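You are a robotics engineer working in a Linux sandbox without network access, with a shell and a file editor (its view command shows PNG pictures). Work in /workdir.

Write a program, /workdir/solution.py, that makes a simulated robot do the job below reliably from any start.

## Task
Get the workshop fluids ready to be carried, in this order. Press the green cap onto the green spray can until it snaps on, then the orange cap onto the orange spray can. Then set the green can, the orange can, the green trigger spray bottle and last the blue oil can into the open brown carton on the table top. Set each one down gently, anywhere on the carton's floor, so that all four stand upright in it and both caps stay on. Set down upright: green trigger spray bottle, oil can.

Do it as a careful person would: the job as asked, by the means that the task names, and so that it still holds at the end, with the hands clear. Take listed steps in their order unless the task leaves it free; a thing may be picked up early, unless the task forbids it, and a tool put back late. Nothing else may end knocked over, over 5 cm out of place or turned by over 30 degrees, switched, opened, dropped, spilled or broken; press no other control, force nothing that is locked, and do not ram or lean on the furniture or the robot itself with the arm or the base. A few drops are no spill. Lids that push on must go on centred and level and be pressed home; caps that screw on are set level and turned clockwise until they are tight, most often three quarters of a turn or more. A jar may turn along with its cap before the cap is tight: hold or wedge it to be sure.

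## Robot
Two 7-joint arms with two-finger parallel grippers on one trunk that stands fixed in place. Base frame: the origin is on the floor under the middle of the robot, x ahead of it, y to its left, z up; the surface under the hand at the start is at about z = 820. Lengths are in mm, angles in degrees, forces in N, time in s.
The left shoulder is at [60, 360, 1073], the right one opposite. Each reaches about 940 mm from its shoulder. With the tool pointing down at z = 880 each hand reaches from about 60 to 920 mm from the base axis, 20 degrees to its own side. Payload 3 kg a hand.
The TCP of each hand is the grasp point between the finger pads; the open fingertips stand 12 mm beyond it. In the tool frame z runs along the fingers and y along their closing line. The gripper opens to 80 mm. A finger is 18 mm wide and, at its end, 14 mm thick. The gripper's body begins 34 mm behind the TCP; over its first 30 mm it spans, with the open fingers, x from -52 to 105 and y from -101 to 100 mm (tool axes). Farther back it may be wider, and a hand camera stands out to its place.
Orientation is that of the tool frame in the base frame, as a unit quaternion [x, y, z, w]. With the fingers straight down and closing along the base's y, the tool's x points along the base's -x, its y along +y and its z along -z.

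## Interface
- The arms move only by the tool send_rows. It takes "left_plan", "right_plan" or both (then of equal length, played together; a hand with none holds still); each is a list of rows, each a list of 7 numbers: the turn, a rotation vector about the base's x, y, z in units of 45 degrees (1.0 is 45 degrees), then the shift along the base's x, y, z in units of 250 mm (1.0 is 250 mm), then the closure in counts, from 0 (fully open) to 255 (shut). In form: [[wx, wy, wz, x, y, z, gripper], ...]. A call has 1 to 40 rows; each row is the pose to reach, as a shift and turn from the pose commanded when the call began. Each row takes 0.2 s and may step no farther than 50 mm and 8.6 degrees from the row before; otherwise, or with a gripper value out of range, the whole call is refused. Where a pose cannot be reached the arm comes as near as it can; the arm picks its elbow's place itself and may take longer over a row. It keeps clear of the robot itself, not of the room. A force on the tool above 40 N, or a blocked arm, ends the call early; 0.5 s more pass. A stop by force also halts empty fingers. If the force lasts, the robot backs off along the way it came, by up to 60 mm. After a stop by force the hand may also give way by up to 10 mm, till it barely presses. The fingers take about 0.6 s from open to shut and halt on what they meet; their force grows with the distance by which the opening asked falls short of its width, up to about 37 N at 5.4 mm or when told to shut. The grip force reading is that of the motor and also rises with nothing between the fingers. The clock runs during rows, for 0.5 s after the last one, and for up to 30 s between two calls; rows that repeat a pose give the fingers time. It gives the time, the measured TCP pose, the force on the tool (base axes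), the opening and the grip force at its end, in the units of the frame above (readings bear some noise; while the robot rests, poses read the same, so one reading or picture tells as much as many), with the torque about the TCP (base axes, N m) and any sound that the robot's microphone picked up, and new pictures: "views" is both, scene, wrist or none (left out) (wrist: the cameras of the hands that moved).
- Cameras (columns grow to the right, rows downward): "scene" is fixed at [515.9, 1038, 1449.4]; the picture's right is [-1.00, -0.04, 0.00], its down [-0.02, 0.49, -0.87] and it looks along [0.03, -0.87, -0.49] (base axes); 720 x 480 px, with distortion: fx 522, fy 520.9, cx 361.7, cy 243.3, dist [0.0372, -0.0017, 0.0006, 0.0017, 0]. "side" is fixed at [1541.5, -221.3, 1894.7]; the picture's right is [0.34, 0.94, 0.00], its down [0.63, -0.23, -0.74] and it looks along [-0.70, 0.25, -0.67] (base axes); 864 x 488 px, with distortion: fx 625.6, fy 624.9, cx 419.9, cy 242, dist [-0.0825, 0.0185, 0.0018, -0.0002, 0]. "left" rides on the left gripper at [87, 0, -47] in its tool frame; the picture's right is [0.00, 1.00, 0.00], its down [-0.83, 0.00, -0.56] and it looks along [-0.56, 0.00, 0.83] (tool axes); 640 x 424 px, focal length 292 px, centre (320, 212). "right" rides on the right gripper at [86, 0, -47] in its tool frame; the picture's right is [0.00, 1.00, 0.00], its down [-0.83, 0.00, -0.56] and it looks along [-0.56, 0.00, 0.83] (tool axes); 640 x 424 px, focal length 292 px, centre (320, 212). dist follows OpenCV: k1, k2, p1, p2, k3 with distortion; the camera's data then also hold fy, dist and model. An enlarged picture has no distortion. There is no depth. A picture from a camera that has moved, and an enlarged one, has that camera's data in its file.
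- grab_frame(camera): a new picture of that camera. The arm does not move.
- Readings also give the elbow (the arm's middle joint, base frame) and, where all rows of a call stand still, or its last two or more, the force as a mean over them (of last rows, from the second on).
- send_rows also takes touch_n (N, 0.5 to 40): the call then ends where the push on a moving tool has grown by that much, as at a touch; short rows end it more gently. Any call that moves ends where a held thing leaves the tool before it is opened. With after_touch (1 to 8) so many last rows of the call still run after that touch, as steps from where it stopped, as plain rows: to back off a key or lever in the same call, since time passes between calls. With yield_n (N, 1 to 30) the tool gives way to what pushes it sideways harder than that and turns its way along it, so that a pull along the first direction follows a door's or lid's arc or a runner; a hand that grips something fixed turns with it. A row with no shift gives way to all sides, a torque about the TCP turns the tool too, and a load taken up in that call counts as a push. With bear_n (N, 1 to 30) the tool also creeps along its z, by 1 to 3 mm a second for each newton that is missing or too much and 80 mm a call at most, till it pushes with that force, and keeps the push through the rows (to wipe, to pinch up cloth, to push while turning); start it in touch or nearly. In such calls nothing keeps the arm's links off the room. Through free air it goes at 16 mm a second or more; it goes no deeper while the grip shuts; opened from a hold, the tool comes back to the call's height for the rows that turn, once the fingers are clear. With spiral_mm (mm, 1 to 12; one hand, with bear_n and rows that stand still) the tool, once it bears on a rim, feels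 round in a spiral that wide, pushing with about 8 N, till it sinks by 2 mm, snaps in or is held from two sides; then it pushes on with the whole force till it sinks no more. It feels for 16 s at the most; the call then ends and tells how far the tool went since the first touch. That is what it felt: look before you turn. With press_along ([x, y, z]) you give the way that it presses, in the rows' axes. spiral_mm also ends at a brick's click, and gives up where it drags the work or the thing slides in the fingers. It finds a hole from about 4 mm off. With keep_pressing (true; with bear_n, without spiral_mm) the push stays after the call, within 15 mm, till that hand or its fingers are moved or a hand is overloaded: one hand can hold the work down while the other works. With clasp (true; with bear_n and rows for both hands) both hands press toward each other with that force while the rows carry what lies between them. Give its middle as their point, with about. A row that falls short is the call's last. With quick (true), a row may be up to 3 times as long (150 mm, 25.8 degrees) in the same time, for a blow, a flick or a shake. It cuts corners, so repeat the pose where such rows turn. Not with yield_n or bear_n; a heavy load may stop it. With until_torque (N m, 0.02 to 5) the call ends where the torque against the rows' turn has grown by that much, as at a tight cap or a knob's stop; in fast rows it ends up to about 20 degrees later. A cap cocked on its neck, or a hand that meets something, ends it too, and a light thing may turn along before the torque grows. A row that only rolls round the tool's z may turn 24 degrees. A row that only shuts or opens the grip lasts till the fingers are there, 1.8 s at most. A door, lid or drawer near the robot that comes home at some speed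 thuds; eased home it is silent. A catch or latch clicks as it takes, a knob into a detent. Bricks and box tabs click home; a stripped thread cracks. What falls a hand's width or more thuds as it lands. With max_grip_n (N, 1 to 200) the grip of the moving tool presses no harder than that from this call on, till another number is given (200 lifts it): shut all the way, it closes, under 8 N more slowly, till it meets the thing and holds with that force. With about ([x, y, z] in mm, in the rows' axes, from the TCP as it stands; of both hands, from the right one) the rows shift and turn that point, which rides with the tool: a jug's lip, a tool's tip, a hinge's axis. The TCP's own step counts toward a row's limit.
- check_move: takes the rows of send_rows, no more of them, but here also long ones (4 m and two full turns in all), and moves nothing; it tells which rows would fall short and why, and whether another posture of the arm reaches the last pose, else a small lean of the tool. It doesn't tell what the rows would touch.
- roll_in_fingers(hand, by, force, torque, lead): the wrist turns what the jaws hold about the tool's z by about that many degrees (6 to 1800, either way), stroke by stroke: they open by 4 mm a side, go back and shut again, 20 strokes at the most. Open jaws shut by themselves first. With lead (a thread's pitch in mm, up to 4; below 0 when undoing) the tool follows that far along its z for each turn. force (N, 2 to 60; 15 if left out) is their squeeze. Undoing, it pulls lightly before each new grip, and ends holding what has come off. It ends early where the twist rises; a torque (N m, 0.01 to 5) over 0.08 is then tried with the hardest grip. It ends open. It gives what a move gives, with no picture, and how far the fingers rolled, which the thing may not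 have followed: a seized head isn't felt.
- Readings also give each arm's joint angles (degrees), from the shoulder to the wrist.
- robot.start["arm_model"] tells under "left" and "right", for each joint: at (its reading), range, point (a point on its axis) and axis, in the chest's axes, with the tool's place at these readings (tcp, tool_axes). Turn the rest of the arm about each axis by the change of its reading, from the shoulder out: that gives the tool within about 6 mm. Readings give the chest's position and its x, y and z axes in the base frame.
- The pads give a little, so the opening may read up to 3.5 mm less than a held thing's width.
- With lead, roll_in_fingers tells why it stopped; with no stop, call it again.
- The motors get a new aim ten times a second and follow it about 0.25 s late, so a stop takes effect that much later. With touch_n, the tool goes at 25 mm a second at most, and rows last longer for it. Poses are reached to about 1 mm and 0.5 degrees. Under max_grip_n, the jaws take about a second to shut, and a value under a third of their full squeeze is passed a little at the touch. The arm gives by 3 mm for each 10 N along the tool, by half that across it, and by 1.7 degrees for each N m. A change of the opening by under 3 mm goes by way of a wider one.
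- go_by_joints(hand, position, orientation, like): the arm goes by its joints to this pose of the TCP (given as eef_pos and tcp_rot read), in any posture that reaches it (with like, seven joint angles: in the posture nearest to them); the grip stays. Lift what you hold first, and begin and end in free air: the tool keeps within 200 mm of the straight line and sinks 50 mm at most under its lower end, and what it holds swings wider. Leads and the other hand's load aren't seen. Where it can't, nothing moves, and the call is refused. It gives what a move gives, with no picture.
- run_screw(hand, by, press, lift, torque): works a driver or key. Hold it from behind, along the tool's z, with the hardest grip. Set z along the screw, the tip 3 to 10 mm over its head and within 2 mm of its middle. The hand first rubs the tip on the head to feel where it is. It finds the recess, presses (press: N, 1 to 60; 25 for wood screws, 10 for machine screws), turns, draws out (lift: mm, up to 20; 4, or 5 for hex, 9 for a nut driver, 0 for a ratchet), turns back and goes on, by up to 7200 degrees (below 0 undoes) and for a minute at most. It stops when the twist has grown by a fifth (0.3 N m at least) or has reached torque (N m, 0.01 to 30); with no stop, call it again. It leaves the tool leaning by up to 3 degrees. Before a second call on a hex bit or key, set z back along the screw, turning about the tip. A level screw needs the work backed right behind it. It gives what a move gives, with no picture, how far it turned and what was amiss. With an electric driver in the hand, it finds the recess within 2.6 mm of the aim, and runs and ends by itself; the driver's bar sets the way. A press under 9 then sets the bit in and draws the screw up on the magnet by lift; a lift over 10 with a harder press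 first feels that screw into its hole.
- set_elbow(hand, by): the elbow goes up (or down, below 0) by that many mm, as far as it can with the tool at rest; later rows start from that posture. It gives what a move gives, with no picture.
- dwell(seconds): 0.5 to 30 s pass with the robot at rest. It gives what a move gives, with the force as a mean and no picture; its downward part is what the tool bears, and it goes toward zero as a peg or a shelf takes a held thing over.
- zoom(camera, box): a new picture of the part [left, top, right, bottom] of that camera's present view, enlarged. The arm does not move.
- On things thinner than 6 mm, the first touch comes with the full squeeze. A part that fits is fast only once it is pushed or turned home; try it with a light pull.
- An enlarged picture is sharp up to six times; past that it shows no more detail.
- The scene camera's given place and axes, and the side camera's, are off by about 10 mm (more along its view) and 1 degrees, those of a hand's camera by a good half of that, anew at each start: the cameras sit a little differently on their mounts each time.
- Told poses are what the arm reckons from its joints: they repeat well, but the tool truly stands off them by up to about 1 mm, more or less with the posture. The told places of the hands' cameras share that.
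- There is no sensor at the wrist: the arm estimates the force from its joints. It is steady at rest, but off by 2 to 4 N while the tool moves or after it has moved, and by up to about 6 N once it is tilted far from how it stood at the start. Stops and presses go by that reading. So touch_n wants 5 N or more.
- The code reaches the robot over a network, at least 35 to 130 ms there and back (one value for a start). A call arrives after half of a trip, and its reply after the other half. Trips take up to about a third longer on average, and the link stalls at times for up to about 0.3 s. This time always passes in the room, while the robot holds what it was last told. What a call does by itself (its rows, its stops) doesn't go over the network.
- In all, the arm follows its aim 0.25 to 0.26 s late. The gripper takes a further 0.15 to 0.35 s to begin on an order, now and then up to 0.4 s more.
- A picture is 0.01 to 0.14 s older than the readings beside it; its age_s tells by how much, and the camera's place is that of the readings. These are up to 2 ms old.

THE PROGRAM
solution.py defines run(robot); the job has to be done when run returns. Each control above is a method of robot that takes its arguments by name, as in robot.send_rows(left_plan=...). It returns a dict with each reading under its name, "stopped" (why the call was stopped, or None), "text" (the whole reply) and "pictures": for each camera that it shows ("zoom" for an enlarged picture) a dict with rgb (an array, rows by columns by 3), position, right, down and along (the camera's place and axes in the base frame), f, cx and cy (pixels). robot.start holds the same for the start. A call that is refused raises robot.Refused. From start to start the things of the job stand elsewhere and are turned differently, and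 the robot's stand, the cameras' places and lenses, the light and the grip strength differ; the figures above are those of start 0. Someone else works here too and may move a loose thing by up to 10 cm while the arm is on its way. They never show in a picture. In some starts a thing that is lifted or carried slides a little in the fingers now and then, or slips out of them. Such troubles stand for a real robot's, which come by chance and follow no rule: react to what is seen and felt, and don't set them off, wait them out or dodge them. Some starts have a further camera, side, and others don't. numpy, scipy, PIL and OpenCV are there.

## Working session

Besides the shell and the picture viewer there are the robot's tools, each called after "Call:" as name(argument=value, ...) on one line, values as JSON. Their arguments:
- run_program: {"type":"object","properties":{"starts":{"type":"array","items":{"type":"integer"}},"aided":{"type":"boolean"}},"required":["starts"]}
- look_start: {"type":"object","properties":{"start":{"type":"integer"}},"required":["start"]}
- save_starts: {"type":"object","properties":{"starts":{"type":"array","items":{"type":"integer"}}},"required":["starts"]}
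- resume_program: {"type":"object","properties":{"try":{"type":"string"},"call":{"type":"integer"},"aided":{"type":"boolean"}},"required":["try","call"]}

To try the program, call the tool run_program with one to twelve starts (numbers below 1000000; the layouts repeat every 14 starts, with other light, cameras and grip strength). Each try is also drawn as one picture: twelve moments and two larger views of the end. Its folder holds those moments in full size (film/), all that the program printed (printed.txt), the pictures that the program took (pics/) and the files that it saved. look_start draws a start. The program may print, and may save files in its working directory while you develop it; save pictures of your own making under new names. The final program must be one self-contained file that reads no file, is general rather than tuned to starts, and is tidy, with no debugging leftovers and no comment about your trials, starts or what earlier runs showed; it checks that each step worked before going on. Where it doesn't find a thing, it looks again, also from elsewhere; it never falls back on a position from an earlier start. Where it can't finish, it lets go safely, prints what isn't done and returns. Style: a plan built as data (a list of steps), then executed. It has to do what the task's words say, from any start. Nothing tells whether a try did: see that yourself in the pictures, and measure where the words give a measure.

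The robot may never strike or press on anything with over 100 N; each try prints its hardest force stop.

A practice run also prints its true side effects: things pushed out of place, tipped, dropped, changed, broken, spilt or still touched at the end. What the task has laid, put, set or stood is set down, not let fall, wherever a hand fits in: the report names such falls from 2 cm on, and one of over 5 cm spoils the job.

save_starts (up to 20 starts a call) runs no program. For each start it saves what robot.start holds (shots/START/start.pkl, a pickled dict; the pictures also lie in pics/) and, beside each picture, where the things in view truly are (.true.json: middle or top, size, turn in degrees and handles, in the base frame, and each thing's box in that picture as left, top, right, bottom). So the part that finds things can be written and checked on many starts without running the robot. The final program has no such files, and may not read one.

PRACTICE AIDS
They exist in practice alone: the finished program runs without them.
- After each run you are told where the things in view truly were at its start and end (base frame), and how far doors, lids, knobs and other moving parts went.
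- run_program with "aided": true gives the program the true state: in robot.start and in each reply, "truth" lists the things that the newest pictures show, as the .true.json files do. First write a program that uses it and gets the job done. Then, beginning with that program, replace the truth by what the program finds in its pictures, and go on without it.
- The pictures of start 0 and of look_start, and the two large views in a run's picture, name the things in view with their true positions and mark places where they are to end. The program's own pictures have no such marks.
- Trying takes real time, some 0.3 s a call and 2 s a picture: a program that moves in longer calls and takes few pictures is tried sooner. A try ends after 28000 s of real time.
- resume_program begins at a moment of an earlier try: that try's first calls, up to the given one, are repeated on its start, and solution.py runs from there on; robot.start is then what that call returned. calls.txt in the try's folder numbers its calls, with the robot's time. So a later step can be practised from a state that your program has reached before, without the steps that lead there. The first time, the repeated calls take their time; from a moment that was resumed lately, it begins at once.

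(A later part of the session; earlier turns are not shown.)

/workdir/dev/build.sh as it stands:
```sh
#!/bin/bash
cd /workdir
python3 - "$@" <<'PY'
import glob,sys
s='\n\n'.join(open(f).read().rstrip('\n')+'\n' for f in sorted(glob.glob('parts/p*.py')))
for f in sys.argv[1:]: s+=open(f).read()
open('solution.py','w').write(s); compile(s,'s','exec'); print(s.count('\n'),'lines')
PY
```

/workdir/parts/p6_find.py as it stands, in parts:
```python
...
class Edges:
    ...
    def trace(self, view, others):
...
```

Call:
run_program(starts=[1006,1007,1008,1009], aided=true)

```text
start 1006: the program ran to its end; ended at 312 s after 178 calls; force stops 0; side effects: none; picture: runs/018_start1006/film.png
truly, at the start (base frame, mm): chain lube can middle [872.0, -519.0, 901.0], turned 25.0 degrees; brake cleaner can middle [674.0, 278.0, 901.0], turned -69.0 degrees; empty brake carton middle [790.0, -129.0, 865.0], turned -90.0 degrees; spray bottle middle [618.0, -40.0, 932.0], turned 179.0 degrees; oil can middle [611.0, -208.0, 913.0], turned -99.0 degrees; spray bottle trigger middle [649.0, -41.0, 1000.0], turned to -0.0 degrees (shut 0.0, open 20.0); lid middle [600.0, 121.0, 843.0], turned -90.0 degrees; lid middle [610.0, -379.0, 843.0], turned -90.0 degrees
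truly, at the end (base frame, mm): chain lube can middle [837.0, -19.0, 904.0], turned 80.0 degrees; brake cleaner can middle [739.0, -20.0, 904.0], turned -53.0 degrees; empty brake carton middle [790.0, -129.0, 865.0], turned -90.0 degrees; spray bottle middle [760.0, -128.0, 935.0], turned -180.0 degrees; oil can middle [844.0, -177.0, 916.0], turned -104.0 degrees
truly, parts that move: spray bottle trigger turns from 0 (shut) to 20 (open) degrees: -0 at the start, -0 to -0 on the way, -0 at the end; red rebound knob turns from 0 (shut) to 180 (open) degrees: 0 at the start, 0 to 0 on the way, 0 at the end; sliding jaw slides from 0 (shut) to 125 (open) mm: 0 at the start, 0 to 0 on the way, 0 at the end
188 exp: cannot topple

start 1007: the program ran to its end; ended at 477 s after 255 calls; force stops 0; side effects: none; picture: runs/018_start1007/film.png
truly, at the start (base frame, mm): chain lube can middle [827.0, -302.0, 901.0], turned -38.0 degrees; brake cleaner can middle [635.0, 447.0, 901.0], turned 164.0 degrees; empty brake carton middle [786.0, -47.0, 865.0], turned -79.0 degrees; spray bottle middle [683.0, 323.0, 932.0], turned -103.0 degrees; oil can middle [523.0, 95.0, 913.0], turned 6.0 degrees; spray bottle trigger middle [690.0, 353.0, 1000.0], turned to -0.0 degrees (shut 0.0, open 20.0); lid middle [600.0, 282.0, 843.0], turned -90.0 degrees; lid middle [610.0, -218.0, 843.0], turned -90.0 degrees
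truly, at the end (base frame, mm): chain lube can middle [836.0, -68.0, 904.0], turned -7.0 degrees; brake cleaner can middle [813.0, 71.0, 904.0], turned -176.0 degrees; empty brake carton middle [786.0, -47.0, 865.0], turned -79.0 degrees; spray bottle middle [717.0, 31.0, 935.0], turned 86.0 degrees; oil can middle [761.0, -101.0, 916.0], turned -94.0 degrees
truly, parts that move: spray bottle trigger turns from 0 (shut) to 20 (open) degrees: -0 at the start, -0 to -0 on the way, -0 at the end; sliding jaw slides from 0 (shut) to 125 (open) mm: 0 at the start, 0 to 0 on the way, 0 at the end; red rebound knob turns from 0 (shut) to 180 (open) degrees: 0 at the start, 0 to 0 on the way, 0 at the end
160 exp: toppled green can 90 [ 900. -430.  820.]
160 trouble: exp
184 exp: clearing green can right (110, None, -90, 7)

start 1008: the program ran to its end; ended at 596 s after 328 calls; force stops 0; side effects: oil can tipped; oil can was dropped, not set down; oil can was let fall 14 cm into its place; picture: runs/018_start1008/film.png
truly, at the start (base frame, mm): chain lube can middle [792.0, -263.0, 901.0], turned 49.0 degrees; brake cleaner can middle [670.0, 584.0, 901.0], turned -109.0 degrees; empty brake carton middle [790.0, 94.0, 865.0], turned -90.0 degrees; spray bottle middle [550.0, 215.0, 932.0], turned -99.0 degrees; oil can middle [516.0, 69.0, 913.0], turned -179.0 degrees; spray bottle trigger middle [555.0, 246.0, 1000.0], turned to -0.0 degrees (shut 0.0, open 20.0); lid middle [600.0, 344.0, 843.0], turned -90.0 degrees; lid middle [610.0, -156.0, 843.0], turned -90.0 degrees
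truly, at the end (base frame, mm): chain lube can middle [843.0, 201.0, 904.0], turned 79.0 degrees; brake cleaner can middle [743.0, 202.0, 904.0], turned -129.0 degrees; empty brake carton middle [791.0, 90.0, 865.0], turned -91.0 degrees; spray bottle middle [823.0, 95.0, 935.0], turned -165.0 degrees; oil can middle [587.0, 72.0, 853.0], turned -53.0 degrees
truly, parts that move: spray bottle trigger turns from 0 (shut) to 20 (open) degrees: -0 at the start, -0 to -0 on the way, -0 at the end; sliding jaw slides from 0 (shut) to 125 (open) mm: 0 at the start, 0 to 0 on the way, 0 at the end; red rebound knob turns from 0 (shut) to 180 (open) degrees: 0 at the start, 0 to 0 on the way, 0 at the end
138 exp: drop green can [ 841.  -13. 1101.   30.   34.]
140 trouble: the right hand has nothing in its fingers
315 exp: drop oil can [ 516.   62. 1069.    4.   30.]
317 trouble: the right hand has nothing in its fingers
365 trouble: cannot find the oil can
427 trouble: no hand can bring the oil can to its place
467 trouble: no hand can bring the oil can to its place
503 trouble: no hand can bring the oil can to its place
540 trouble: no hand can bring the oil can to its place
577 trouble: no hand can bring the oil can to its place
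596 not done: set the oil can into the carton

start 1009: the program ran to its end; ended at 390 s after 187 calls; force stops 0; side effects: none; picture: runs/018_start1009/film.png
truly, at the start (base frame, mm): chain lube can middle [625.0, -455.0, 901.0], turned -115.0 degrees; brake cleaner can middle [444.0, 406.0, 901.0], turned 177.0 degrees; empty brake carton middle [640.0, -60.0, 865.0], turned -90.0 degrees; spray bottle middle [418.0, 60.0, 932.0], turned 158.0 degrees; oil can middle [417.0, -93.0, 913.0], turned -22.0 degrees; spray bottle trigger middle [446.0, 48.0, 1000.0], turned to -0.0 degrees (shut 0.0, open 20.0); lid middle [460.0, -310.0, 843.0], turned -90.0 degrees; thru axle middle [760.0, 233.0, 864.0], turned -41.0 degrees; lid middle [450.0, 190.0, 843.0], turned -90.0 degrees; slide gauge middle [811.0, -170.0, 826.0], turned -90.0 degrees
truly, at the end (base frame, mm): chain lube can middle [625.0, -455.0, 901.0], turned -115.0 degrees; brake cleaner can middle [444.0, 406.0, 901.0], turned 177.0 degrees; empty brake carton middle [640.0, -60.0, 865.0], turned -90.0 degrees; spray bottle middle [418.0, 60.0, 932.0], turned 158.0 degrees; oil can middle [417.0, -93.0, 913.0], turned -22.0 degrees
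truly, parts that move: spray bottle trigger turns from 0 (shut) to 20 (open) degrees: -0 at the start, -0 to -0 on the way, -0 at the end; red rebound knob turns from 0 (shut) to 180 (open) degrees: 0 at the start, 0 to 0 on the way, 0 at the end; sliding jaw slides from 0 (shut) to 125 (open) mm: 0 at the start, 0 to 0 on the way, 0 at the end
61 exp: drop green cap [ 644. -459. 1055.  -10.    0.]
63 trouble: the right hand has nothing in its fingers
111 trouble: cannot find the green cap
176 trouble: cannot find the green cap
238 trouble: cannot find the green cap
302 trouble: cannot find the green cap
364 trouble: cannot find the green cap
390 not done: press the green cap onto the green can
390 not done: press the orange cap onto the orange can
390 not done: set the green can into the carton
390 not done: set the orange can into the carton
390 not done: set the spray bottle into the carton
390 not done: set the oil can into the carton
```

```bash
cd /workdir; for s in 1008 1009; do echo == $s; grep -E '^(##|locate)' runs/018_start$s/trace.txt | sed -E 's/carton\[[^ ]* [^ ]* [^ ]*//; s/spray bottle\[[^ ]* [^ ]* [^ ]*//' | cut -c1-200 | head -14; done; grep -A6 'exp: drop' runs/018_start1009/trace.txt | cut -c1-200; python3 - <<'E'
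import cv2,numpy as np
a=[cv2.imread(f'/workdir/runs/018_start{s}/film.png') for s in (1008,1009)]
cv2.imwrite('/workdir/dev/m1.png',np.vstack([x[600:] for x in a]))
E
```

```text
== 1008
locate 12 missing []   oil can[488, 69, 820]y-179t0 green cap[610, -156, 820]y0t0 green can[792, -262, 820]y0t0 orange cap[601, 345, 820]y0t0 orange can[670, 586, 820]y0t0
## done: press the green cap onto the green can
## done: press the orange cap onto the orange can
## exp: drop green can [ 841.  -13. 1101.   30.   34.]
## trouble: the right hand has nothing in its fingers
locate 12 missing []   oil can[488, 69, 820]y-179t0 orange can[670, 586, 820]y0t0 green can[836, -13, 822]y0t0
## done: set the green can into the carton
## done: set the orange can into the carton
## done: set the spray bottle into the carton
## exp: drop oil can [ 516.   62. 1069.    4.   30.]
## trouble: the right hand has nothing in its fingers
locate 12 missing ['oil can']  green can[845, 202, 823]y54t0 orange can[744, 203, 823]y-21t0 
locate 18 missing ['oil can']  green can[844, 202, 823]y54t0 orange can[744, 203, 823]y-21t0 
## trouble: cannot find the oil can
== 1009
locate 12 missing []   oil can[442, -103, 820]y-22t0 green cap[459, -310, 820]y0t0 green can[625, -455, 820]y0t0 orange cap[449, 191, 820]y0t0 orange can[444, 407, 820]y0t0
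## exp: drop green cap [ 644. -459. 1055.  -10.    0.]
## trouble: the right hand has nothing in its fingers
locate 12 missing ['green cap']   oil can[442, -103, 820]y-22t0 green can[625, -455, 820]y0t0 orange cap[449, 191, 820]y0t0 orange can[444, 407, 820]y0t0
locate 18 missing ['green cap']   oil can[442, -103, 820]y-22t0 green can[625, -455, 820]y0t0 orange cap[449, 191, 820]y0t0 orange can[444, 407, 820]y0t0
## trouble: cannot find the green cap
locate 12 missing ['green cap']   oil can[442, -103, 820]y-22t0 green can[625, -455, 820]y0t0 orange cap[449, 191, 820]y0t0 orange can[444, 407, 820]y0t0
locate 18 missing ['green cap']   oil can[442, -103, 820]y-22t0 green can[625, -455, 820]y0t0 orange cap[449, 191, 820]y0t0 orange can[444, 407, 820]y0t0
## trouble: cannot find the green cap
locate 12 missing ['green cap']   oil can[442, -103, 820]y-22t0 green can[625, -455, 820]y0t0 orange cap[449, 191, 820]y0t0 orange can[444, 407, 820]y0t0
locate 18 missing ['green cap']   oil can[442, -103, 820]y-22t0 green can[625, -455, 820]y0t0 orange cap[449, 191, 820]y0t0 orange can[444, 407, 820]y0t0
## trouble: cannot find the green cap
locate 12 missing ['green cap']   oil can[442, -103, 820]y-22t0 green can[625, -455, 820]y0t0 orange cap[449, 191, 820]y0t0 orange can[444, 407, 820]y0t0
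locate 18 missing ['green cap']   oil can[442, -103, 820]y-22t0 green can[625, -455, 820]y0t0 orange cap[449, 191, 820]y0t0 orange can[444, 407, 820]y0t0
## exp: drop green cap [ 644. -459. 1055.  -10.    0.]
62.9 r [644.5, -459.0, 1054.4, -9.8, 0.3] F[0.0, 0.4, 0.2] w79.9  ['heard: thud']
## trouble: the right hand has nothing in its fingers
66.4 r [644.4, -459.0, 1054.5, -9.9, 0.3] F[-0.3, 0.6, 0.1] w79.9  
68.5 r [644.2, -459.0, 1134.8, -9.9, 0.3] F[0.3, 0.6, -0.2] w79.9  
70.5 r [522.3, -463.8, 1192.5, 19.9, 9.0] F[-0.3, -0.7, -0.1] w79.9  
72.6 r [399.8, -470.3, 1249.2, 50.0, 18.0] F[-0.5, 1.0, -0.5] w79.9  
```

View /workdir/dev/m1.png

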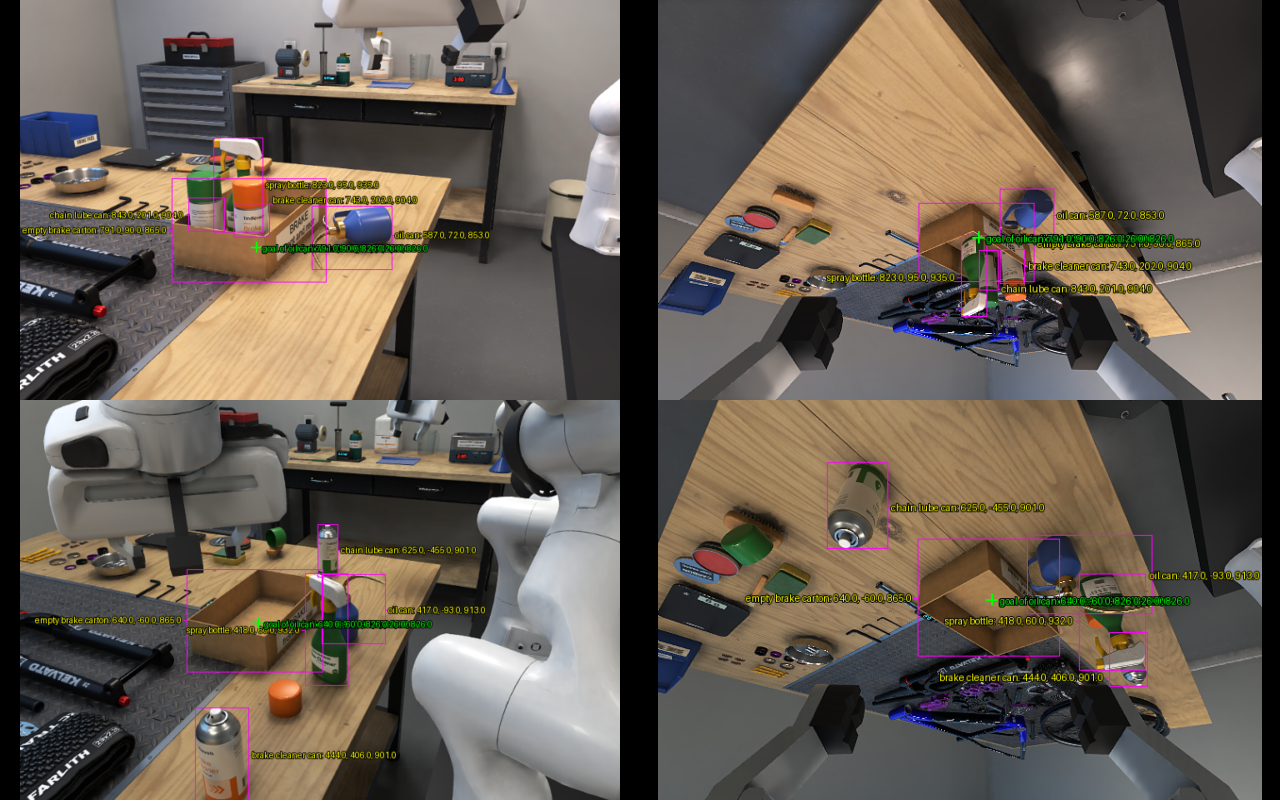

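```bash
cd /workdir; dev/build.sh dev/spy.py; rm -rf dev/parts_v2; cp -r parts dev/parts_v2; cat > dev/sum.py <<'E'
import glob,sys,re,os
for r in sorted(glob.glob('/workdir/runs/'+sys.argv[1])):
    if not os.path.exists(r+'/trace.txt'): print(r,'no trace'); continue
    L=open(r+'/trace.txt').read().split('\n'); t=[l[3:] for l in L if l.startswith('## ') and not l.startswith('## done')]
    print(r.split('/')[-1],sum(l.startswith('## done') for l in L),'done',[x[:70] for x in t],[l[:60] for l in L if l.startswith('locate') and 'missing []' not in l][:2] or '')
E
```

```text
1767 lines
```

Call:
run_program(starts=[51,52,53,54,55,56,57,58,59,60,61,62])

```text
start 51: the program ran to its end; ended at 290 s after 172 calls; force stops 0; side effects: none; picture: runs/019_start51/film.png
truly, at the start (base frame, mm): chain lube can middle [823.0, -388.0, 901.0], turned 94.0 degrees; brake cleaner can middle [698.0, 429.0, 901.0], turned -83.0 degrees; empty brake carton middle [792.0, 40.0, 865.0], turned -88.0 degrees; spray bottle middle [524.0, 166.0, 932.0], turned -18.0 degrees; oil can middle [578.0, -20.0, 913.0], turned 89.0 degrees; spray bottle trigger middle [495.0, 176.0, 1000.0], turned to -0.0 degrees (shut 0.0, open 20.0); lid middle [610.0, -165.0, 843.0], turned -90.0 degrees; lid middle [600.0, 335.0, 843.0], turned -90.0 degrees
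truly, at the end (base frame, mm): chain lube can middle [845.0, -68.0, 904.0], turned 150.0 degrees; brake cleaner can middle [745.0, -69.0, 904.0], turned -50.0 degrees; empty brake carton middle [792.0, 40.0, 865.0], turned -88.0 degrees; spray bottle middle [761.0, 39.0, 935.0], turned -179.0 degrees; oil can middle [840.0, 91.0, 916.0], turned 107.0 degrees
truly, parts that move: spray bottle trigger turns from 0 (shut) to 20 (open) degrees: -0 at the start, -0 to -0 on the way, -0 at the end; sliding jaw slides from 0 (shut) to 125 (open) mm: -0 at the start, -0 to -0 on the way, -0 at the end; red rebound knob turns from 0 (shut) to 180 (open) degrees: 0 at the start, 0 to 0 on the way, 0 at the end

start 52: the program ran to its end; ended at 318 s after 177 calls; force stops 0; side effects: none; picture: runs/019_start52/film.png
truly, at the start (base frame, mm): chain lube can middle [659.0, -475.0, 901.0], turned 149.0 degrees; brake cleaner can middle [543.0, 415.0, 901.0], turned 64.0 degrees; empty brake carton middle [639.0, 5.0, 865.0], turned 87.0 degrees; spray bottle middle [389.0, 122.0, 932.0], turned 179.0 degrees; oil can middle [363.0, -52.0, 913.0], turned -9.0 degrees; spray bottle trigger middle [419.0, 122.0, 1000.0], turned to -0.0 degrees (shut 0.0, open 20.0); lid middle [459.0, 250.0, 843.0], turned -90.0 degrees; lid middle [469.0, -250.0, 843.0], turned -90.0 degrees
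truly, at the end (base frame, mm): chain lube can middle [687.0, -27.0, 904.0], turned -172.0 degrees; brake cleaner can middle [594.0, 119.0, 904.0], turned 43.0 degrees; empty brake carton middle [639.0, 5.0, 865.0], turned 87.0 degrees; spray bottle middle [696.0, 93.0, 935.0], turned 87.0 degrees; oil can middle [604.0, -46.0, 916.0], turned -108.0 degrees
truly, parts that move: spray bottle trigger turns from 0 (shut) to 20 (open) degrees: -0 at the start, -0 to -0 on the way, -0 at the end; red rebound knob turns from 0 (shut) to 180 (open) degrees: 0 at the start, 0 to 0 on the way, 0 at the end; sliding jaw slides from 0 (shut) to 125 (open) mm: 0 at the start, 0 to 0 on the way, 0 at the end

start 53: the program ran to its end; ended at 306 s after 178 calls; force stops 0; side effects: none; picture: runs/019_start53/film.png
truly, at the start (base frame, mm): chain lube can middle [412.0, -426.0, 901.0], turned 161.0 degrees; brake cleaner can middle [798.0, 169.0, 901.0], turned -41.0 degrees; empty brake carton middle [614.0, -143.0, 865.0], turned 45.0 degrees; spray bottle middle [510.0, 142.0, 932.0], turned 0.0 degrees; oil can middle [399.0, -56.0, 913.0], turned -38.0 degrees; spray bottle trigger middle [479.0, 142.0, 1000.0], turned to -0.0 degrees (shut 0.0, open 20.0); parts brush middle [580.0, -495.0, 837.0], turned -125.0 degrees; lid middle [349.0, -160.0, 843.0], turned -135.0 degrees; lid middle [696.0, 201.0, 843.0], turned -135.0 degrees; slide gauge middle [696.0, -309.0, 826.0], turned -135.0 degrees; sliding jaw middle [752.0, -278.0, 828.0], slid to 0.0 (shut 0.0, open 125.0); sponge middle [743.0, -502.0, 836.0]
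truly, at the end (base frame, mm): chain lube can middle [727.0, -103.0, 904.0], turned -174.0 degrees; brake cleaner can middle [654.0, -27.0, 904.0], turned -57.0 degrees; empty brake carton middle [614.0, -143.0, 865.0], turned 45.0 degrees; spray bottle middle [646.0, -174.0, 935.0], turned 75.0 degrees; oil can middle [551.0, -227.0, 916.0], turned 134.0 degrees; spray bottle trigger middle [638.0, -203.0, 1003.0], turned to -0.0 degrees (shut 0.0, open 20.0); parts brush middle [580.0, -495.0, 837.0], turned -125.0 degrees
truly, parts that move: spray bottle trigger turns from 0 (shut) to 20 (open) degrees: -0 at the start, -0 to -0 on the way, -0 at the end; sliding jaw slides from 0 (shut) to 125 (open) mm: 0 at the start, 0 to 0 on the way, 0 at the end; red rebound knob turns from 0 (shut) to 180 (open) degrees: 0 at the start, 0 to 0 on the way, 0 at the end

start 54: the program ran to its end; ended at 310 s after 178 calls; force stops 0; side effects: none; picture: runs/019_start54/film.png
truly, at the start (base frame, mm): chain lube can middle [872.0, -519.0, 901.0], turned 25.0 degrees; brake cleaner can middle [674.0, 278.0, 901.0], turned -69.0 degrees; empty brake carton middle [790.0, -129.0, 865.0], turned -90.0 degrees; spray bottle middle [618.0, -40.0, 932.0], turned 179.0 degrees; oil can middle [611.0, -208.0, 913.0], turned -99.0 degrees; spray bottle trigger middle [649.0, -41.0, 1000.0], turned to -0.0 degrees (shut 0.0, open 20.0); lid middle [600.0, 121.0, 843.0], turned -90.0 degrees
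truly, at the end (base frame, mm): chain lube can middle [843.0, -14.0, 904.0], turned 80.0 degrees; brake cleaner can middle [739.0, -18.0, 904.0], turned -128.0 degrees; empty brake carton middle [790.0, -129.0, 865.0], turned -90.0 degrees; spray bottle middle [758.0, -128.0, 935.0], turned -180.0 degrees; oil can middle [839.0, -179.0, 916.0], turned -103.0 degrees
truly, parts that move: spray bottle trigger turns from 0 (shut) to 20 (open) degrees: -0 at the start, -0 to -0 on the way, -0 at the end; red rebound knob turns from 0 (shut) to 180 (open) degrees: 0 at the start, 0 to 0 on the way, 0 at the end; sliding jaw slides from 0 (shut) to 125 (open) mm: 0 at the start, 0 to 0 on the way, 0 at the end

start 55: the program ran to its end; ended at 315 s after 169 calls; force stops 0; side effects: none; picture: runs/019_start55/film.png
truly, at the start (base frame, mm): chain lube can middle [827.0, -302.0, 901.0], turned -38.0 degrees; brake cleaner can middle [635.0, 447.0, 901.0], turned 164.0 degrees; empty brake carton middle [786.0, -47.0, 865.0], turned -79.0 degrees; spray bottle middle [683.0, 323.0, 932.0], turned -103.0 degrees; oil can middle [523.0, 95.0, 913.0], turned 6.0 degrees; spray bottle trigger middle [690.0, 353.0, 1000.0], turned to -0.0 degrees (shut 0.0, open 20.0); lid middle [610.0, -218.0, 843.0], turned -90.0 degrees; lid middle [600.0, 282.0, 843.0], turned -90.0 degrees
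truly, at the end (base frame, mm): chain lube can middle [853.0, -144.0, 904.0], turned 9.0 degrees; brake cleaner can middle [754.0, -138.0, 904.0], turned 160.0 degrees; empty brake carton middle [786.0, -47.0, 865.0], turned -79.0 degrees; spray bottle middle [819.0, -43.0, 935.0], turned 176.0 degrees; oil can middle [779.0, 49.0, 916.0], turned 177.0 degrees
truly, parts that move: spray bottle trigger turns from 0 (shut) to 20 (open) degrees: -0 at the start, -0 to -0 on the way, -0 at the end; sliding jaw slides from 0 (shut) to 125 (open) mm: 0 at the start, 0 to 0 on the way, 0 at the end; red rebound knob turns from 0 (shut) to 180 (open) degrees: 0 at the start, 0 to 0 on the way, 0 at the end

start 56: the program ran to its end; ended at 550 s after 318 calls; force stops 0; side effects: oil can was dropped, not set down; oil can was let fall 14 cm into its place; picture: runs/019_start56/film.png
truly, at the start (base frame, mm): chain lube can middle [792.0, -263.0, 901.0], turned 49.0 degrees; brake cleaner can middle [670.0, 584.0, 901.0], turned -109.0 degrees; empty brake carton middle [790.0, 94.0, 865.0], turned -90.0 degrees; spray bottle middle [550.0, 215.0, 932.0], turned -99.0 degrees; oil can middle [516.0, 69.0, 913.0], turned -179.0 degrees; spray bottle trigger middle [555.0, 246.0, 1000.0], turned to -0.0 degrees (shut 0.0, open 20.0); lid middle [610.0, -156.0, 843.0], turned -90.0 degrees; lid middle [600.0, 344.0, 843.0], turned -90.0 degrees
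truly, at the end (base frame, mm): chain lube can middle [839.0, -18.0, 904.0], turned 8.0 degrees; brake cleaner can middle [740.0, -12.0, 904.0], turned -129.0 degrees; empty brake carton middle [790.0, 94.0, 865.0], turned -90.0 degrees; spray bottle middle [760.0, 78.0, 935.0], turned 168.0 degrees; oil can middle [789.0, 121.0, 916.0], turned 123.0 degrees
truly, parts that move: spray bottle trigger turns from 0 (shut) to 20 (open) degrees: -0 at the start, -0 to -0 on the way, -0 at the end; sliding jaw slides from 0 (shut) to 125 (open) mm: 0 at the start, 0 to 0 on the way, 0 at the end; red rebound knob turns from 0 (shut) to 180 (open) degrees: 0 at the start, 0 to 0 on the way, 0 at the end
87 trouble: the left hand has nothing in its fingers
150 trouble: the left hand has nothing in its fingers
362 trouble: the left hand has nothing in its fingers
389 trouble: no hand can bring the oil can to its place
430 trouble: no hand can bring the oil can to its place
465 trouble: no hand can bring the oil can to its place
500 trouble: no hand can bring the oil can to its place
533 trouble: no hand can bring the oil can to its place
550 not done: set the oil can into the carton

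start 57: the program ran to its end; ended at 298 s after 177 calls; force stops 0; side effects: none; picture: runs/019_start57/film.png
truly, at the start (base frame, mm): chain lube can middle [625.0, -455.0, 901.0], turned -115.0 degrees; brake cleaner can middle [444.0, 406.0, 901.0], turned 177.0 degrees; empty brake carton middle [640.0, -60.0, 865.0], turned -90.0 degrees; spray bottle middle [418.0, 60.0, 932.0], turned 158.0 degrees; oil can middle [417.0, -93.0, 913.0], turned -22.0 degrees; spray bottle trigger middle [446.0, 49.0, 1000.0], turned to -0.0 degrees (shut 0.0, open 20.0); lid middle [450.0, 190.0, 843.0], turned -90.0 degrees; lid middle [460.0, -310.0, 843.0], turned -90.0 degrees; thru axle middle [760.0, 233.0, 864.0], turned -41.0 degrees; red rebound knob middle [737.0, 311.0, 839.0], turned to 0.0 degrees (shut 0.0, open 180.0)
truly, at the end (base frame, mm): chain lube can middle [641.0, -64.0, 904.0], turned -75.0 degrees; brake cleaner can middle [590.0, 54.0, 904.0], turned 143.0 degrees; empty brake carton middle [640.0, -60.0, 865.0], turned -90.0 degrees; spray bottle middle [694.0, 32.0, 935.0], turned 105.0 degrees; oil can middle [637.0, -148.0, 916.0], turned -32.0 degrees
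truly, parts that move: spray bottle trigger turns from 0 (shut) to 20 (open) degrees: -0 at the start, -0 to -0 on the way, -0 at the end; red rebound knob turns from 0 (shut) to 180 (open) degrees: 0 at the start, 0 to 0 on the way, 0 at the end; sliding jaw slides from 0 (shut) to 125 (open) mm: 0 at the start, 0 to 0 on the way, 0 at the end

start 58: the program ran to its end; ended at 287 s after 169 calls; force stops 0; side effects: none; picture: runs/019_start58/film.png
truly, at the start (base frame, mm): chain lube can middle [401.0, -332.0, 901.0], turned 118.0 degrees; brake cleaner can middle [742.0, 191.0, 901.0], turned -26.0 degrees; empty brake carton middle [655.0, -55.0, 865.0], turned -135.0 degrees; spray bottle middle [590.0, 230.0, 932.0], turned -52.0 degrees; oil can middle [453.0, 109.0, 913.0], turned 53.0 degrees; spray bottle trigger middle [571.0, 254.0, 1000.0], turned to -0.0 degrees (shut 0.0, open 20.0); lid middle [709.0, 281.0, 843.0], turned -135.0 degrees; slide gauge middle [709.0, -228.0, 826.0], turned -135.0 degrees; sliding jaw middle [764.0, -197.0, 828.0], slid to 0.0 (shut 0.0, open 125.0)
truly, at the end (base frame, mm): chain lube can middle [612.0, -170.0, 904.0], turned 127.0 degrees; brake cleaner can middle [656.0, -53.0, 904.0], turned -67.0 degrees; empty brake carton middle [655.0, -55.0, 865.0], turned -135.0 degrees; spray bottle middle [556.0, -78.0, 935.0], turned -121.0 degrees; oil can middle [721.0, 5.0, 916.0], turned 105.0 degrees; parts brush middle [580.0, -495.0, 837.0], turned -125.0 degrees
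truly, parts that move: spray bottle trigger turns from 0 (shut) to 20 (open) degrees: -0 at the start, -0 to -0 on the way, -0 at the end; sliding jaw slides from 0 (shut) to 125 (open) mm: 0 at the start, 0 to 0 on the way, 0 at the end; red rebound knob turns from 0 (shut) to 180 (open) degrees: 0 at the start, 0 to 0 on the way, 0 at the end

start 59: the program ran to its end; ended at 296 s after 177 calls; force stops 0; side effects: none; picture: runs/019_start59/film.png
truly, at the start (base frame, mm): chain lube can middle [813.0, -285.0, 901.0], turned -106.0 degrees; brake cleaner can middle [696.0, 334.0, 901.0], turned -170.0 degrees; empty brake carton middle [766.0, 0.0, 865.0], turned -90.0 degrees; spray bottle middle [572.0, 78.0, 932.0], turned -127.0 degrees; oil can middle [536.0, -90.0, 913.0], turned -90.0 degrees; spray bottle trigger middle [591.0, 102.0, 1000.0], turned to -0.0 degrees (shut 0.0, open 20.0); lid middle [576.0, 250.0, 843.0], turned -90.0 degrees; lid middle [586.0, -250.0, 843.0], turned -90.0 degrees
truly, at the end (base frame, mm): chain lube can middle [816.0, -29.0, 904.0], turned -120.0 degrees; brake cleaner can middle [813.0, 110.0, 904.0], turned -165.0 degrees; empty brake carton middle [766.0, 0.0, 865.0], turned -90.0 degrees; spray bottle middle [710.0, 68.0, 935.0], turned 74.0 degrees; oil can middle [733.0, -51.0, 916.0], turned -105.0 degrees
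truly, parts that move: spray bottle trigger turns from 0 (shut) to 20 (open) degrees: -0 at the start, -0 to -0 on the way, -0 at the end; sliding jaw slides from 0 (shut) to 125 (open) mm: 0 at the start, 0 to 0 on the way, 0 at the end; red rebound knob turns from 0 (shut) to 180 (open) degrees: 0 at the start, 0 to 0 on the way, 0 at the end

start 60: the program ran to its end; ended at 380 s after 216 calls; force stops 0; side effects: none; picture: runs/019_start60/film.png
truly, at the start (base frame, mm): chain lube can middle [834.0, -351.0, 901.0], turned -30.0 degrees; brake cleaner can middle [639.0, 378.0, 901.0], turned -176.0 degrees; empty brake carton middle [757.0, 34.0, 865.0], turned -87.0 degrees; spray bottle middle [532.0, 152.0, 932.0], turned 177.0 degrees; oil can middle [513.0, -77.0, 913.0], turned -122.0 degrees; spray bottle trigger middle [562.0, 151.0, 1000.0], turned to -0.0 degrees (shut 0.0, open 20.0); lid middle [560.0, 250.0, 843.0], turned -90.0 degrees; lid middle [570.0, -250.0, 843.0], turned -90.0 degrees
truly, at the end (base frame, mm): chain lube can middle [810.0, -73.0, 904.0], turned 53.0 degrees; brake cleaner can middle [713.0, -75.0, 904.0], turned 107.0 degrees; empty brake carton middle [757.0, 34.0, 865.0], turned -87.0 degrees; spray bottle middle [725.0, 35.0, 935.0], turned 138.0 degrees; oil can middle [797.0, 88.0, 916.0], turned 93.0 degrees
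truly, parts that move: spray bottle trigger turns from 0 (shut) to 20 (open) degrees: -0 at the start, -0 to -0 on the way, -0 at the end; sliding jaw slides from 0 (shut) to 125 (open) mm: 0 at the start, 0 to 0 on the way, 0 at the end; red rebound knob turns from 0 (shut) to 180 (open) degrees: 0 at the start, 0 to 0 on the way, 0 at the end
49 trouble: the right hand has nothing in its fingers

start 61: the program ran to its end; ended at 287 s after 168 calls; force stops 0; side effects: none; picture: runs/019_start61/film.png
truly, at the start (base frame, mm): chain lube can middle [743.0, -397.0, 901.0], turned -109.0 degrees; brake cleaner can middle [667.0, 369.0, 901.0], turned 95.0 degrees; empty brake carton middle [809.0, 0.0, 865.0], turned -90.0 degrees; spray bottle middle [461.0, 231.0, 932.0], turned -133.0 degrees; oil can middle [598.0, 34.0, 913.0], turned 55.0 degrees; spray bottle trigger middle [482.0, 253.0, 1000.0], turned to -0.0 degrees (shut 0.0, open 20.0); lid middle [619.0, 250.0, 843.0], turned -90.0 degrees; lid middle [629.0, -250.0, 843.0], turned -90.0 degrees; thru axle middle [860.0, 383.0, 864.0], turned -41.0 degrees
truly, at the end (base frame, mm): chain lube can middle [859.0, -107.0, 904.0], turned -139.0 degrees; brake cleaner can middle [759.0, -107.0, 904.0], turned 121.0 degrees; empty brake carton middle [809.0, 0.0, 865.0], turned -90.0 degrees; spray bottle middle [811.0, -29.0, 935.0], turned 179.0 degrees; oil can middle [836.0, 70.0, 916.0], turned 135.0 degrees
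truly, parts that move: spray bottle trigger turns from 0 (shut) to 20 (open) degrees: -0 at the start, -0 to -0 on the way, -0 at the end; red rebound knob turns from 0 (shut) to 180 (open) degrees: 0 at the start, 0 to 0 on the way, 0 at the end; sliding jaw slides from 0 (shut) to 125 (open) mm: 0 at the start, 0 to 0 on the way, 0 at the end

start 62: the program ran to its end; ended at 365 s after 206 calls; force stops 0; side effects: none; picture: runs/019_start62/film.png
truly, at the start (base frame, mm): chain lube can middle [673.0, -381.0, 901.0], turned 89.0 degrees; brake cleaner can middle [519.0, 395.0, 901.0], turned 4.0 degrees; empty brake carton middle [590.0, 9.0, 865.0], turned -90.0 degrees; spray bottle middle [333.0, 101.0, 932.0], turned -73.0 degrees; oil can middle [321.0, -85.0, 913.0], turned 159.0 degrees; spray bottle trigger middle [324.0, 130.0, 1000.0], turned to -0.0 degrees (shut 0.0, open 20.0); lid middle [410.0, -241.0, 843.0], turned -90.0 degrees; lid middle [400.0, 259.0, 843.0], turned -90.0 degrees; thru axle middle [710.0, 283.0, 864.0], turned -41.0 degrees
truly, at the end (base frame, mm): chain lube can middle [540.0, 118.0, 904.0], turned 134.0 degrees; brake cleaner can middle [540.0, 9.0, 904.0], turned -45.0 degrees; empty brake carton middle [590.0, 9.0, 865.0], turned -90.0 degrees; spray bottle middle [642.0, 99.0, 935.0], turned -105.0 degrees; oil can middle [578.0, -86.0, 916.0], turned -17.0 degrees
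truly, parts that move: spray bottle trigger turns from 0 (shut) to 20 (open) degrees: -0 at the start, -0 to -0 on the way, -0 at the end; red rebound knob turns from 0 (shut) to 180 (open) degrees: 0 at the start, 0 to 0 on the way, 0 at the end; sliding jaw slides from 0 (shut) to 125 (open) mm: -0 at the start, -0 to -0 on the way, -0 at the end
201 trouble: the left hand has nothing in its fingers
```

```bash
cd /workdir; python3 dev/sum.py '019*'; for s in 56 60 62; do echo == $s; grep -B5 -A1 'nothing in its' runs/019_start$s/trace.txt | cut -c1-190; grep ^locate runs/019_start$s/trace.txt | head -5| cut -c1-260; done
```

```text
019_start51 6 done [] 
019_start52 6 done [] 
019_start53 6 done [] 
019_start54 6 done [] 
019_start55 6 done [] 
019_start56 5 done ['trouble: the left hand has nothing in its fingers', 'trouble: the left hand has nothing in its fingers', 'trouble: the left hand has nothing in its fingers', 'trouble: no hand can bring the oil can to its place', 'trouble: no hand can bring the oil can to its place', 'trouble: no hand can bring the oil can to its place', 'trouble: no hand can bring the oil can to its place', 'trouble: no hand can bring the oil can to its place', 'not done: set the oil can into the carton'] 
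019_start57 6 done [] 
019_start58 6 done [] 
019_start59 6 done [] 
019_start60 6 done ['trouble: the right hand has nothing in its fingers'] 
019_start61 6 done [] 
019_start62 6 done ['trouble: the left hand has nothing in its fingers'] 
== 56
81.6 l [598.2, 343.4, 850.1, 104.7, -34.1] F[-0.5, -1.4, -1.2] w79.9  
look 18 left take
83.8 l [598.2, 343.5, 850.1, 104.7, -33.9] F[-0.4, -1.4, -1.2] w64.7  
85.3 l [598.7, 343.8, 880.0, 104.7, -33.9] F[0.7, -1.5, -0.1] w64.7  
87.0 l [598.9, 344.0, 968.0, 104.7, -34.0] F[-1.4, -0.4, -1.6] w64.7  
## trouble: the left hand has nothing in its fingers
92.7 l [633.5, 490.6, 1038.4, 97.3, -34.0] F[0.5, 0.9, -1.2] w79.7  
--
144.8 l [616.1, 476.3, 839.6, 35.2, -0.0] F[0.4, -0.4, 0.3] w79.7  
look 32 left take
146.8 l [616.0, 476.3, 839.6, 35.2, -0.0] F[0.7, -0.7, -0.1] w65.4  
148.3 l [615.7, 476.1, 869.9, 35.2, -0.1] F[1.2, -1.2, -0.2] w65.4  
150.0 l [615.8, 476.9, 962.7, 35.2, -0.1] F[-0.1, -0.9, -1.3] w65.4  
## trouble: the left hand has nothing in its fingers
154.4 l [652.1, 531.9, 1032.2, 27.5, -0.1] F[-0.3, 0.4, -1.6] w79.9  
--
look 66 left take
356.2 l [486.8, 68.9, 950.8, 1.5, 30.1] F[-0.3, -1.9, -0.7] w17.1  
357.8 l [486.6, 69.3, 981.6, 1.5, 30.1] F[0.1, -0.9, -4.6] w17.1  
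359.4 l [486.8, 69.1, 1068.5, 1.5, 29.8] F[0.7, -2.8, -3.8] w16.9  
361.7 l [639.8, 188.0, 1138.3, -36.6, 30.4] F[2.2, -1.3, -4.1] w16.9  
## trouble: the left hand has nothing in its fingers
366.4 l [764.0, 177.7, 1098.2, -61.9, 29.8] F[0.8, -1.9, -0.4] w79.8  
locate 12 missing [] carton[792, 94, 820]y90t0 spray bottle[549, 206, 820]y-98t0 oil can[489, 68, 820]y-179t0 green cap[611, -157, 820]y0t0 green can[794, -264, 820]y0t0 orange cap[600, 344, 820]y0t0 orange can[670, 585, 820]y0t0
locate 12 missing [] carton[791, 94, 820]y90t0 spray bottle[549, 206, 820]y-98t0 oil can[488, 68, 820]y-179t0 green can[795, -264, 820]y0t0 orange can[670, 585, 820]y0t0 orange cap[616, 476, 820]y0t0
locate 12 missing [] carton[791, 94, 820]y90t0 spray bottle[549, 206, 820]y-98t0 oil can[488, 68, 820]y-179t0 green can[795, -264, 820]y0t0 orange can[670, 585, 820]y0t0 orange cap[596, 510, 820]y0t0
locate 12 missing [] carton[791, 94, 820]y90t0 green can[841, -18, 823]y-41t0 orange can[741, -12, 823]y-20t0 spray bottle[751, 79, 823]y168t0 oil can[774, 144, 823]y124t0
locate 12 missing [] carton[791, 94, 820]y90t0 green can[841, -18, 823]y-41t0 orange can[741, -12, 823]y-20t0 spray bottle[751, 79, 823]y168t0 oil can[774, 144, 823]y124t0
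== 60
43.5 r [569.5, -248.2, 843.2, 115.0, 15.0] F[-0.6, -0.4, -0.3] w80.1  
look 13 right take
45.6 r [569.4, -248.2, 843.2, 115.0, 15.0] F[0.7, -1.0, 0.0] w65.6  
47.2 r [569.6, -248.2, 873.3, 115.0, 15.0] F[-2.0, -0.5, 0.1] w65.6  
48.9 r [569.5, -247.9, 962.8, 115.0, 15.0] F[-0.4, -1.3, 0.3] w65.6  
## trouble: the right hand has nothing in its fingers
54.8 r [705.8, -299.6, 1011.0, 57.5, 15.2] F[-0.8, -0.5, 0.6] w80.1  
locate 12 missing [] carton[759, 36, 820]y93t0 spray bottle[523, 153, 820]y176t0 oil can[499, -100, 820]y-122t0 green cap[571, -249, 820]y0t0 green can[836, -349, 820]y0t0 orange cap[560, 250, 820]y0t0 orange can[640, 378, 820]y0t0
locate 12 missing [] carton[759, 36, 820]y93t0 spray bottle[523, 153, 820]y176t0 oil can[499, -100, 820]y-122t0 green can[836, -349, 820]y0t0 orange cap[560, 250, 820]y0t0 orange can[640, 378, 820]y0t0 green cap[617, -282, 820]y0t0
locate 12 missing [] carton[758, 36, 820]y93t0 green can[811, -71, 823]y83t0 orange can[714, -73, 823]y-76t0 spray bottle[719, 41, 823]y139t0 oil can[797, 116, 823]y93t0
== 62
194.6 l [336.6, 92.0, 1025.8, -73.4, 0.1] F[-1.1, -1.4, 0.3] w79.6  
look 33 left take
197.2 l [336.6, 91.9, 1025.9, -73.4, 0.1] F[-1.5, -1.6, 0.4] w23.8  
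198.8 l [336.8, 91.9, 1055.7, -73.4, 0.1] F[-0.7, 0.1, -7.0] w23.8  
200.6 l [336.6, 91.3, 1144.4, -73.4, 0.1] F[0.9, -1.4, -5.9] w23.8  
## trouble: the left hand has nothing in its fingers
205.9 l [483.4, 92.7, 1283.3, -74.0, 0.3] F[0.5, -1.2, -0.9] w80.0  
locate 12 missing [] carton[591, 9, 820]y90t0 spray bottle[335, 93, 820]y-74t0 oil can[295, -75, 820]y159t0 green cap[411, -242, 820]y0t0 green can[675, -382, 820]y0t0 orange cap[400, 259, 820]y0t0 orange can[519, 395, 820]y0t0
locate 12 missing [] carton[591, 9, 820]y90t0 oil can[295, -75, 820]y159t0 green can[540, 118, 823]y45t0 orange can[540, 9, 823]y-49t0 spray bottle[401, 91, 820]y-72t0
locate 12 missing [] carton[591, 9, 820]y90t0 green can[540, 118, 823]y45t0 orange can[540, 9, 823]y-49t0 spray bottle[640, 91, 823]y-104t0 oil can[606, -95, 823]y-17t0
```

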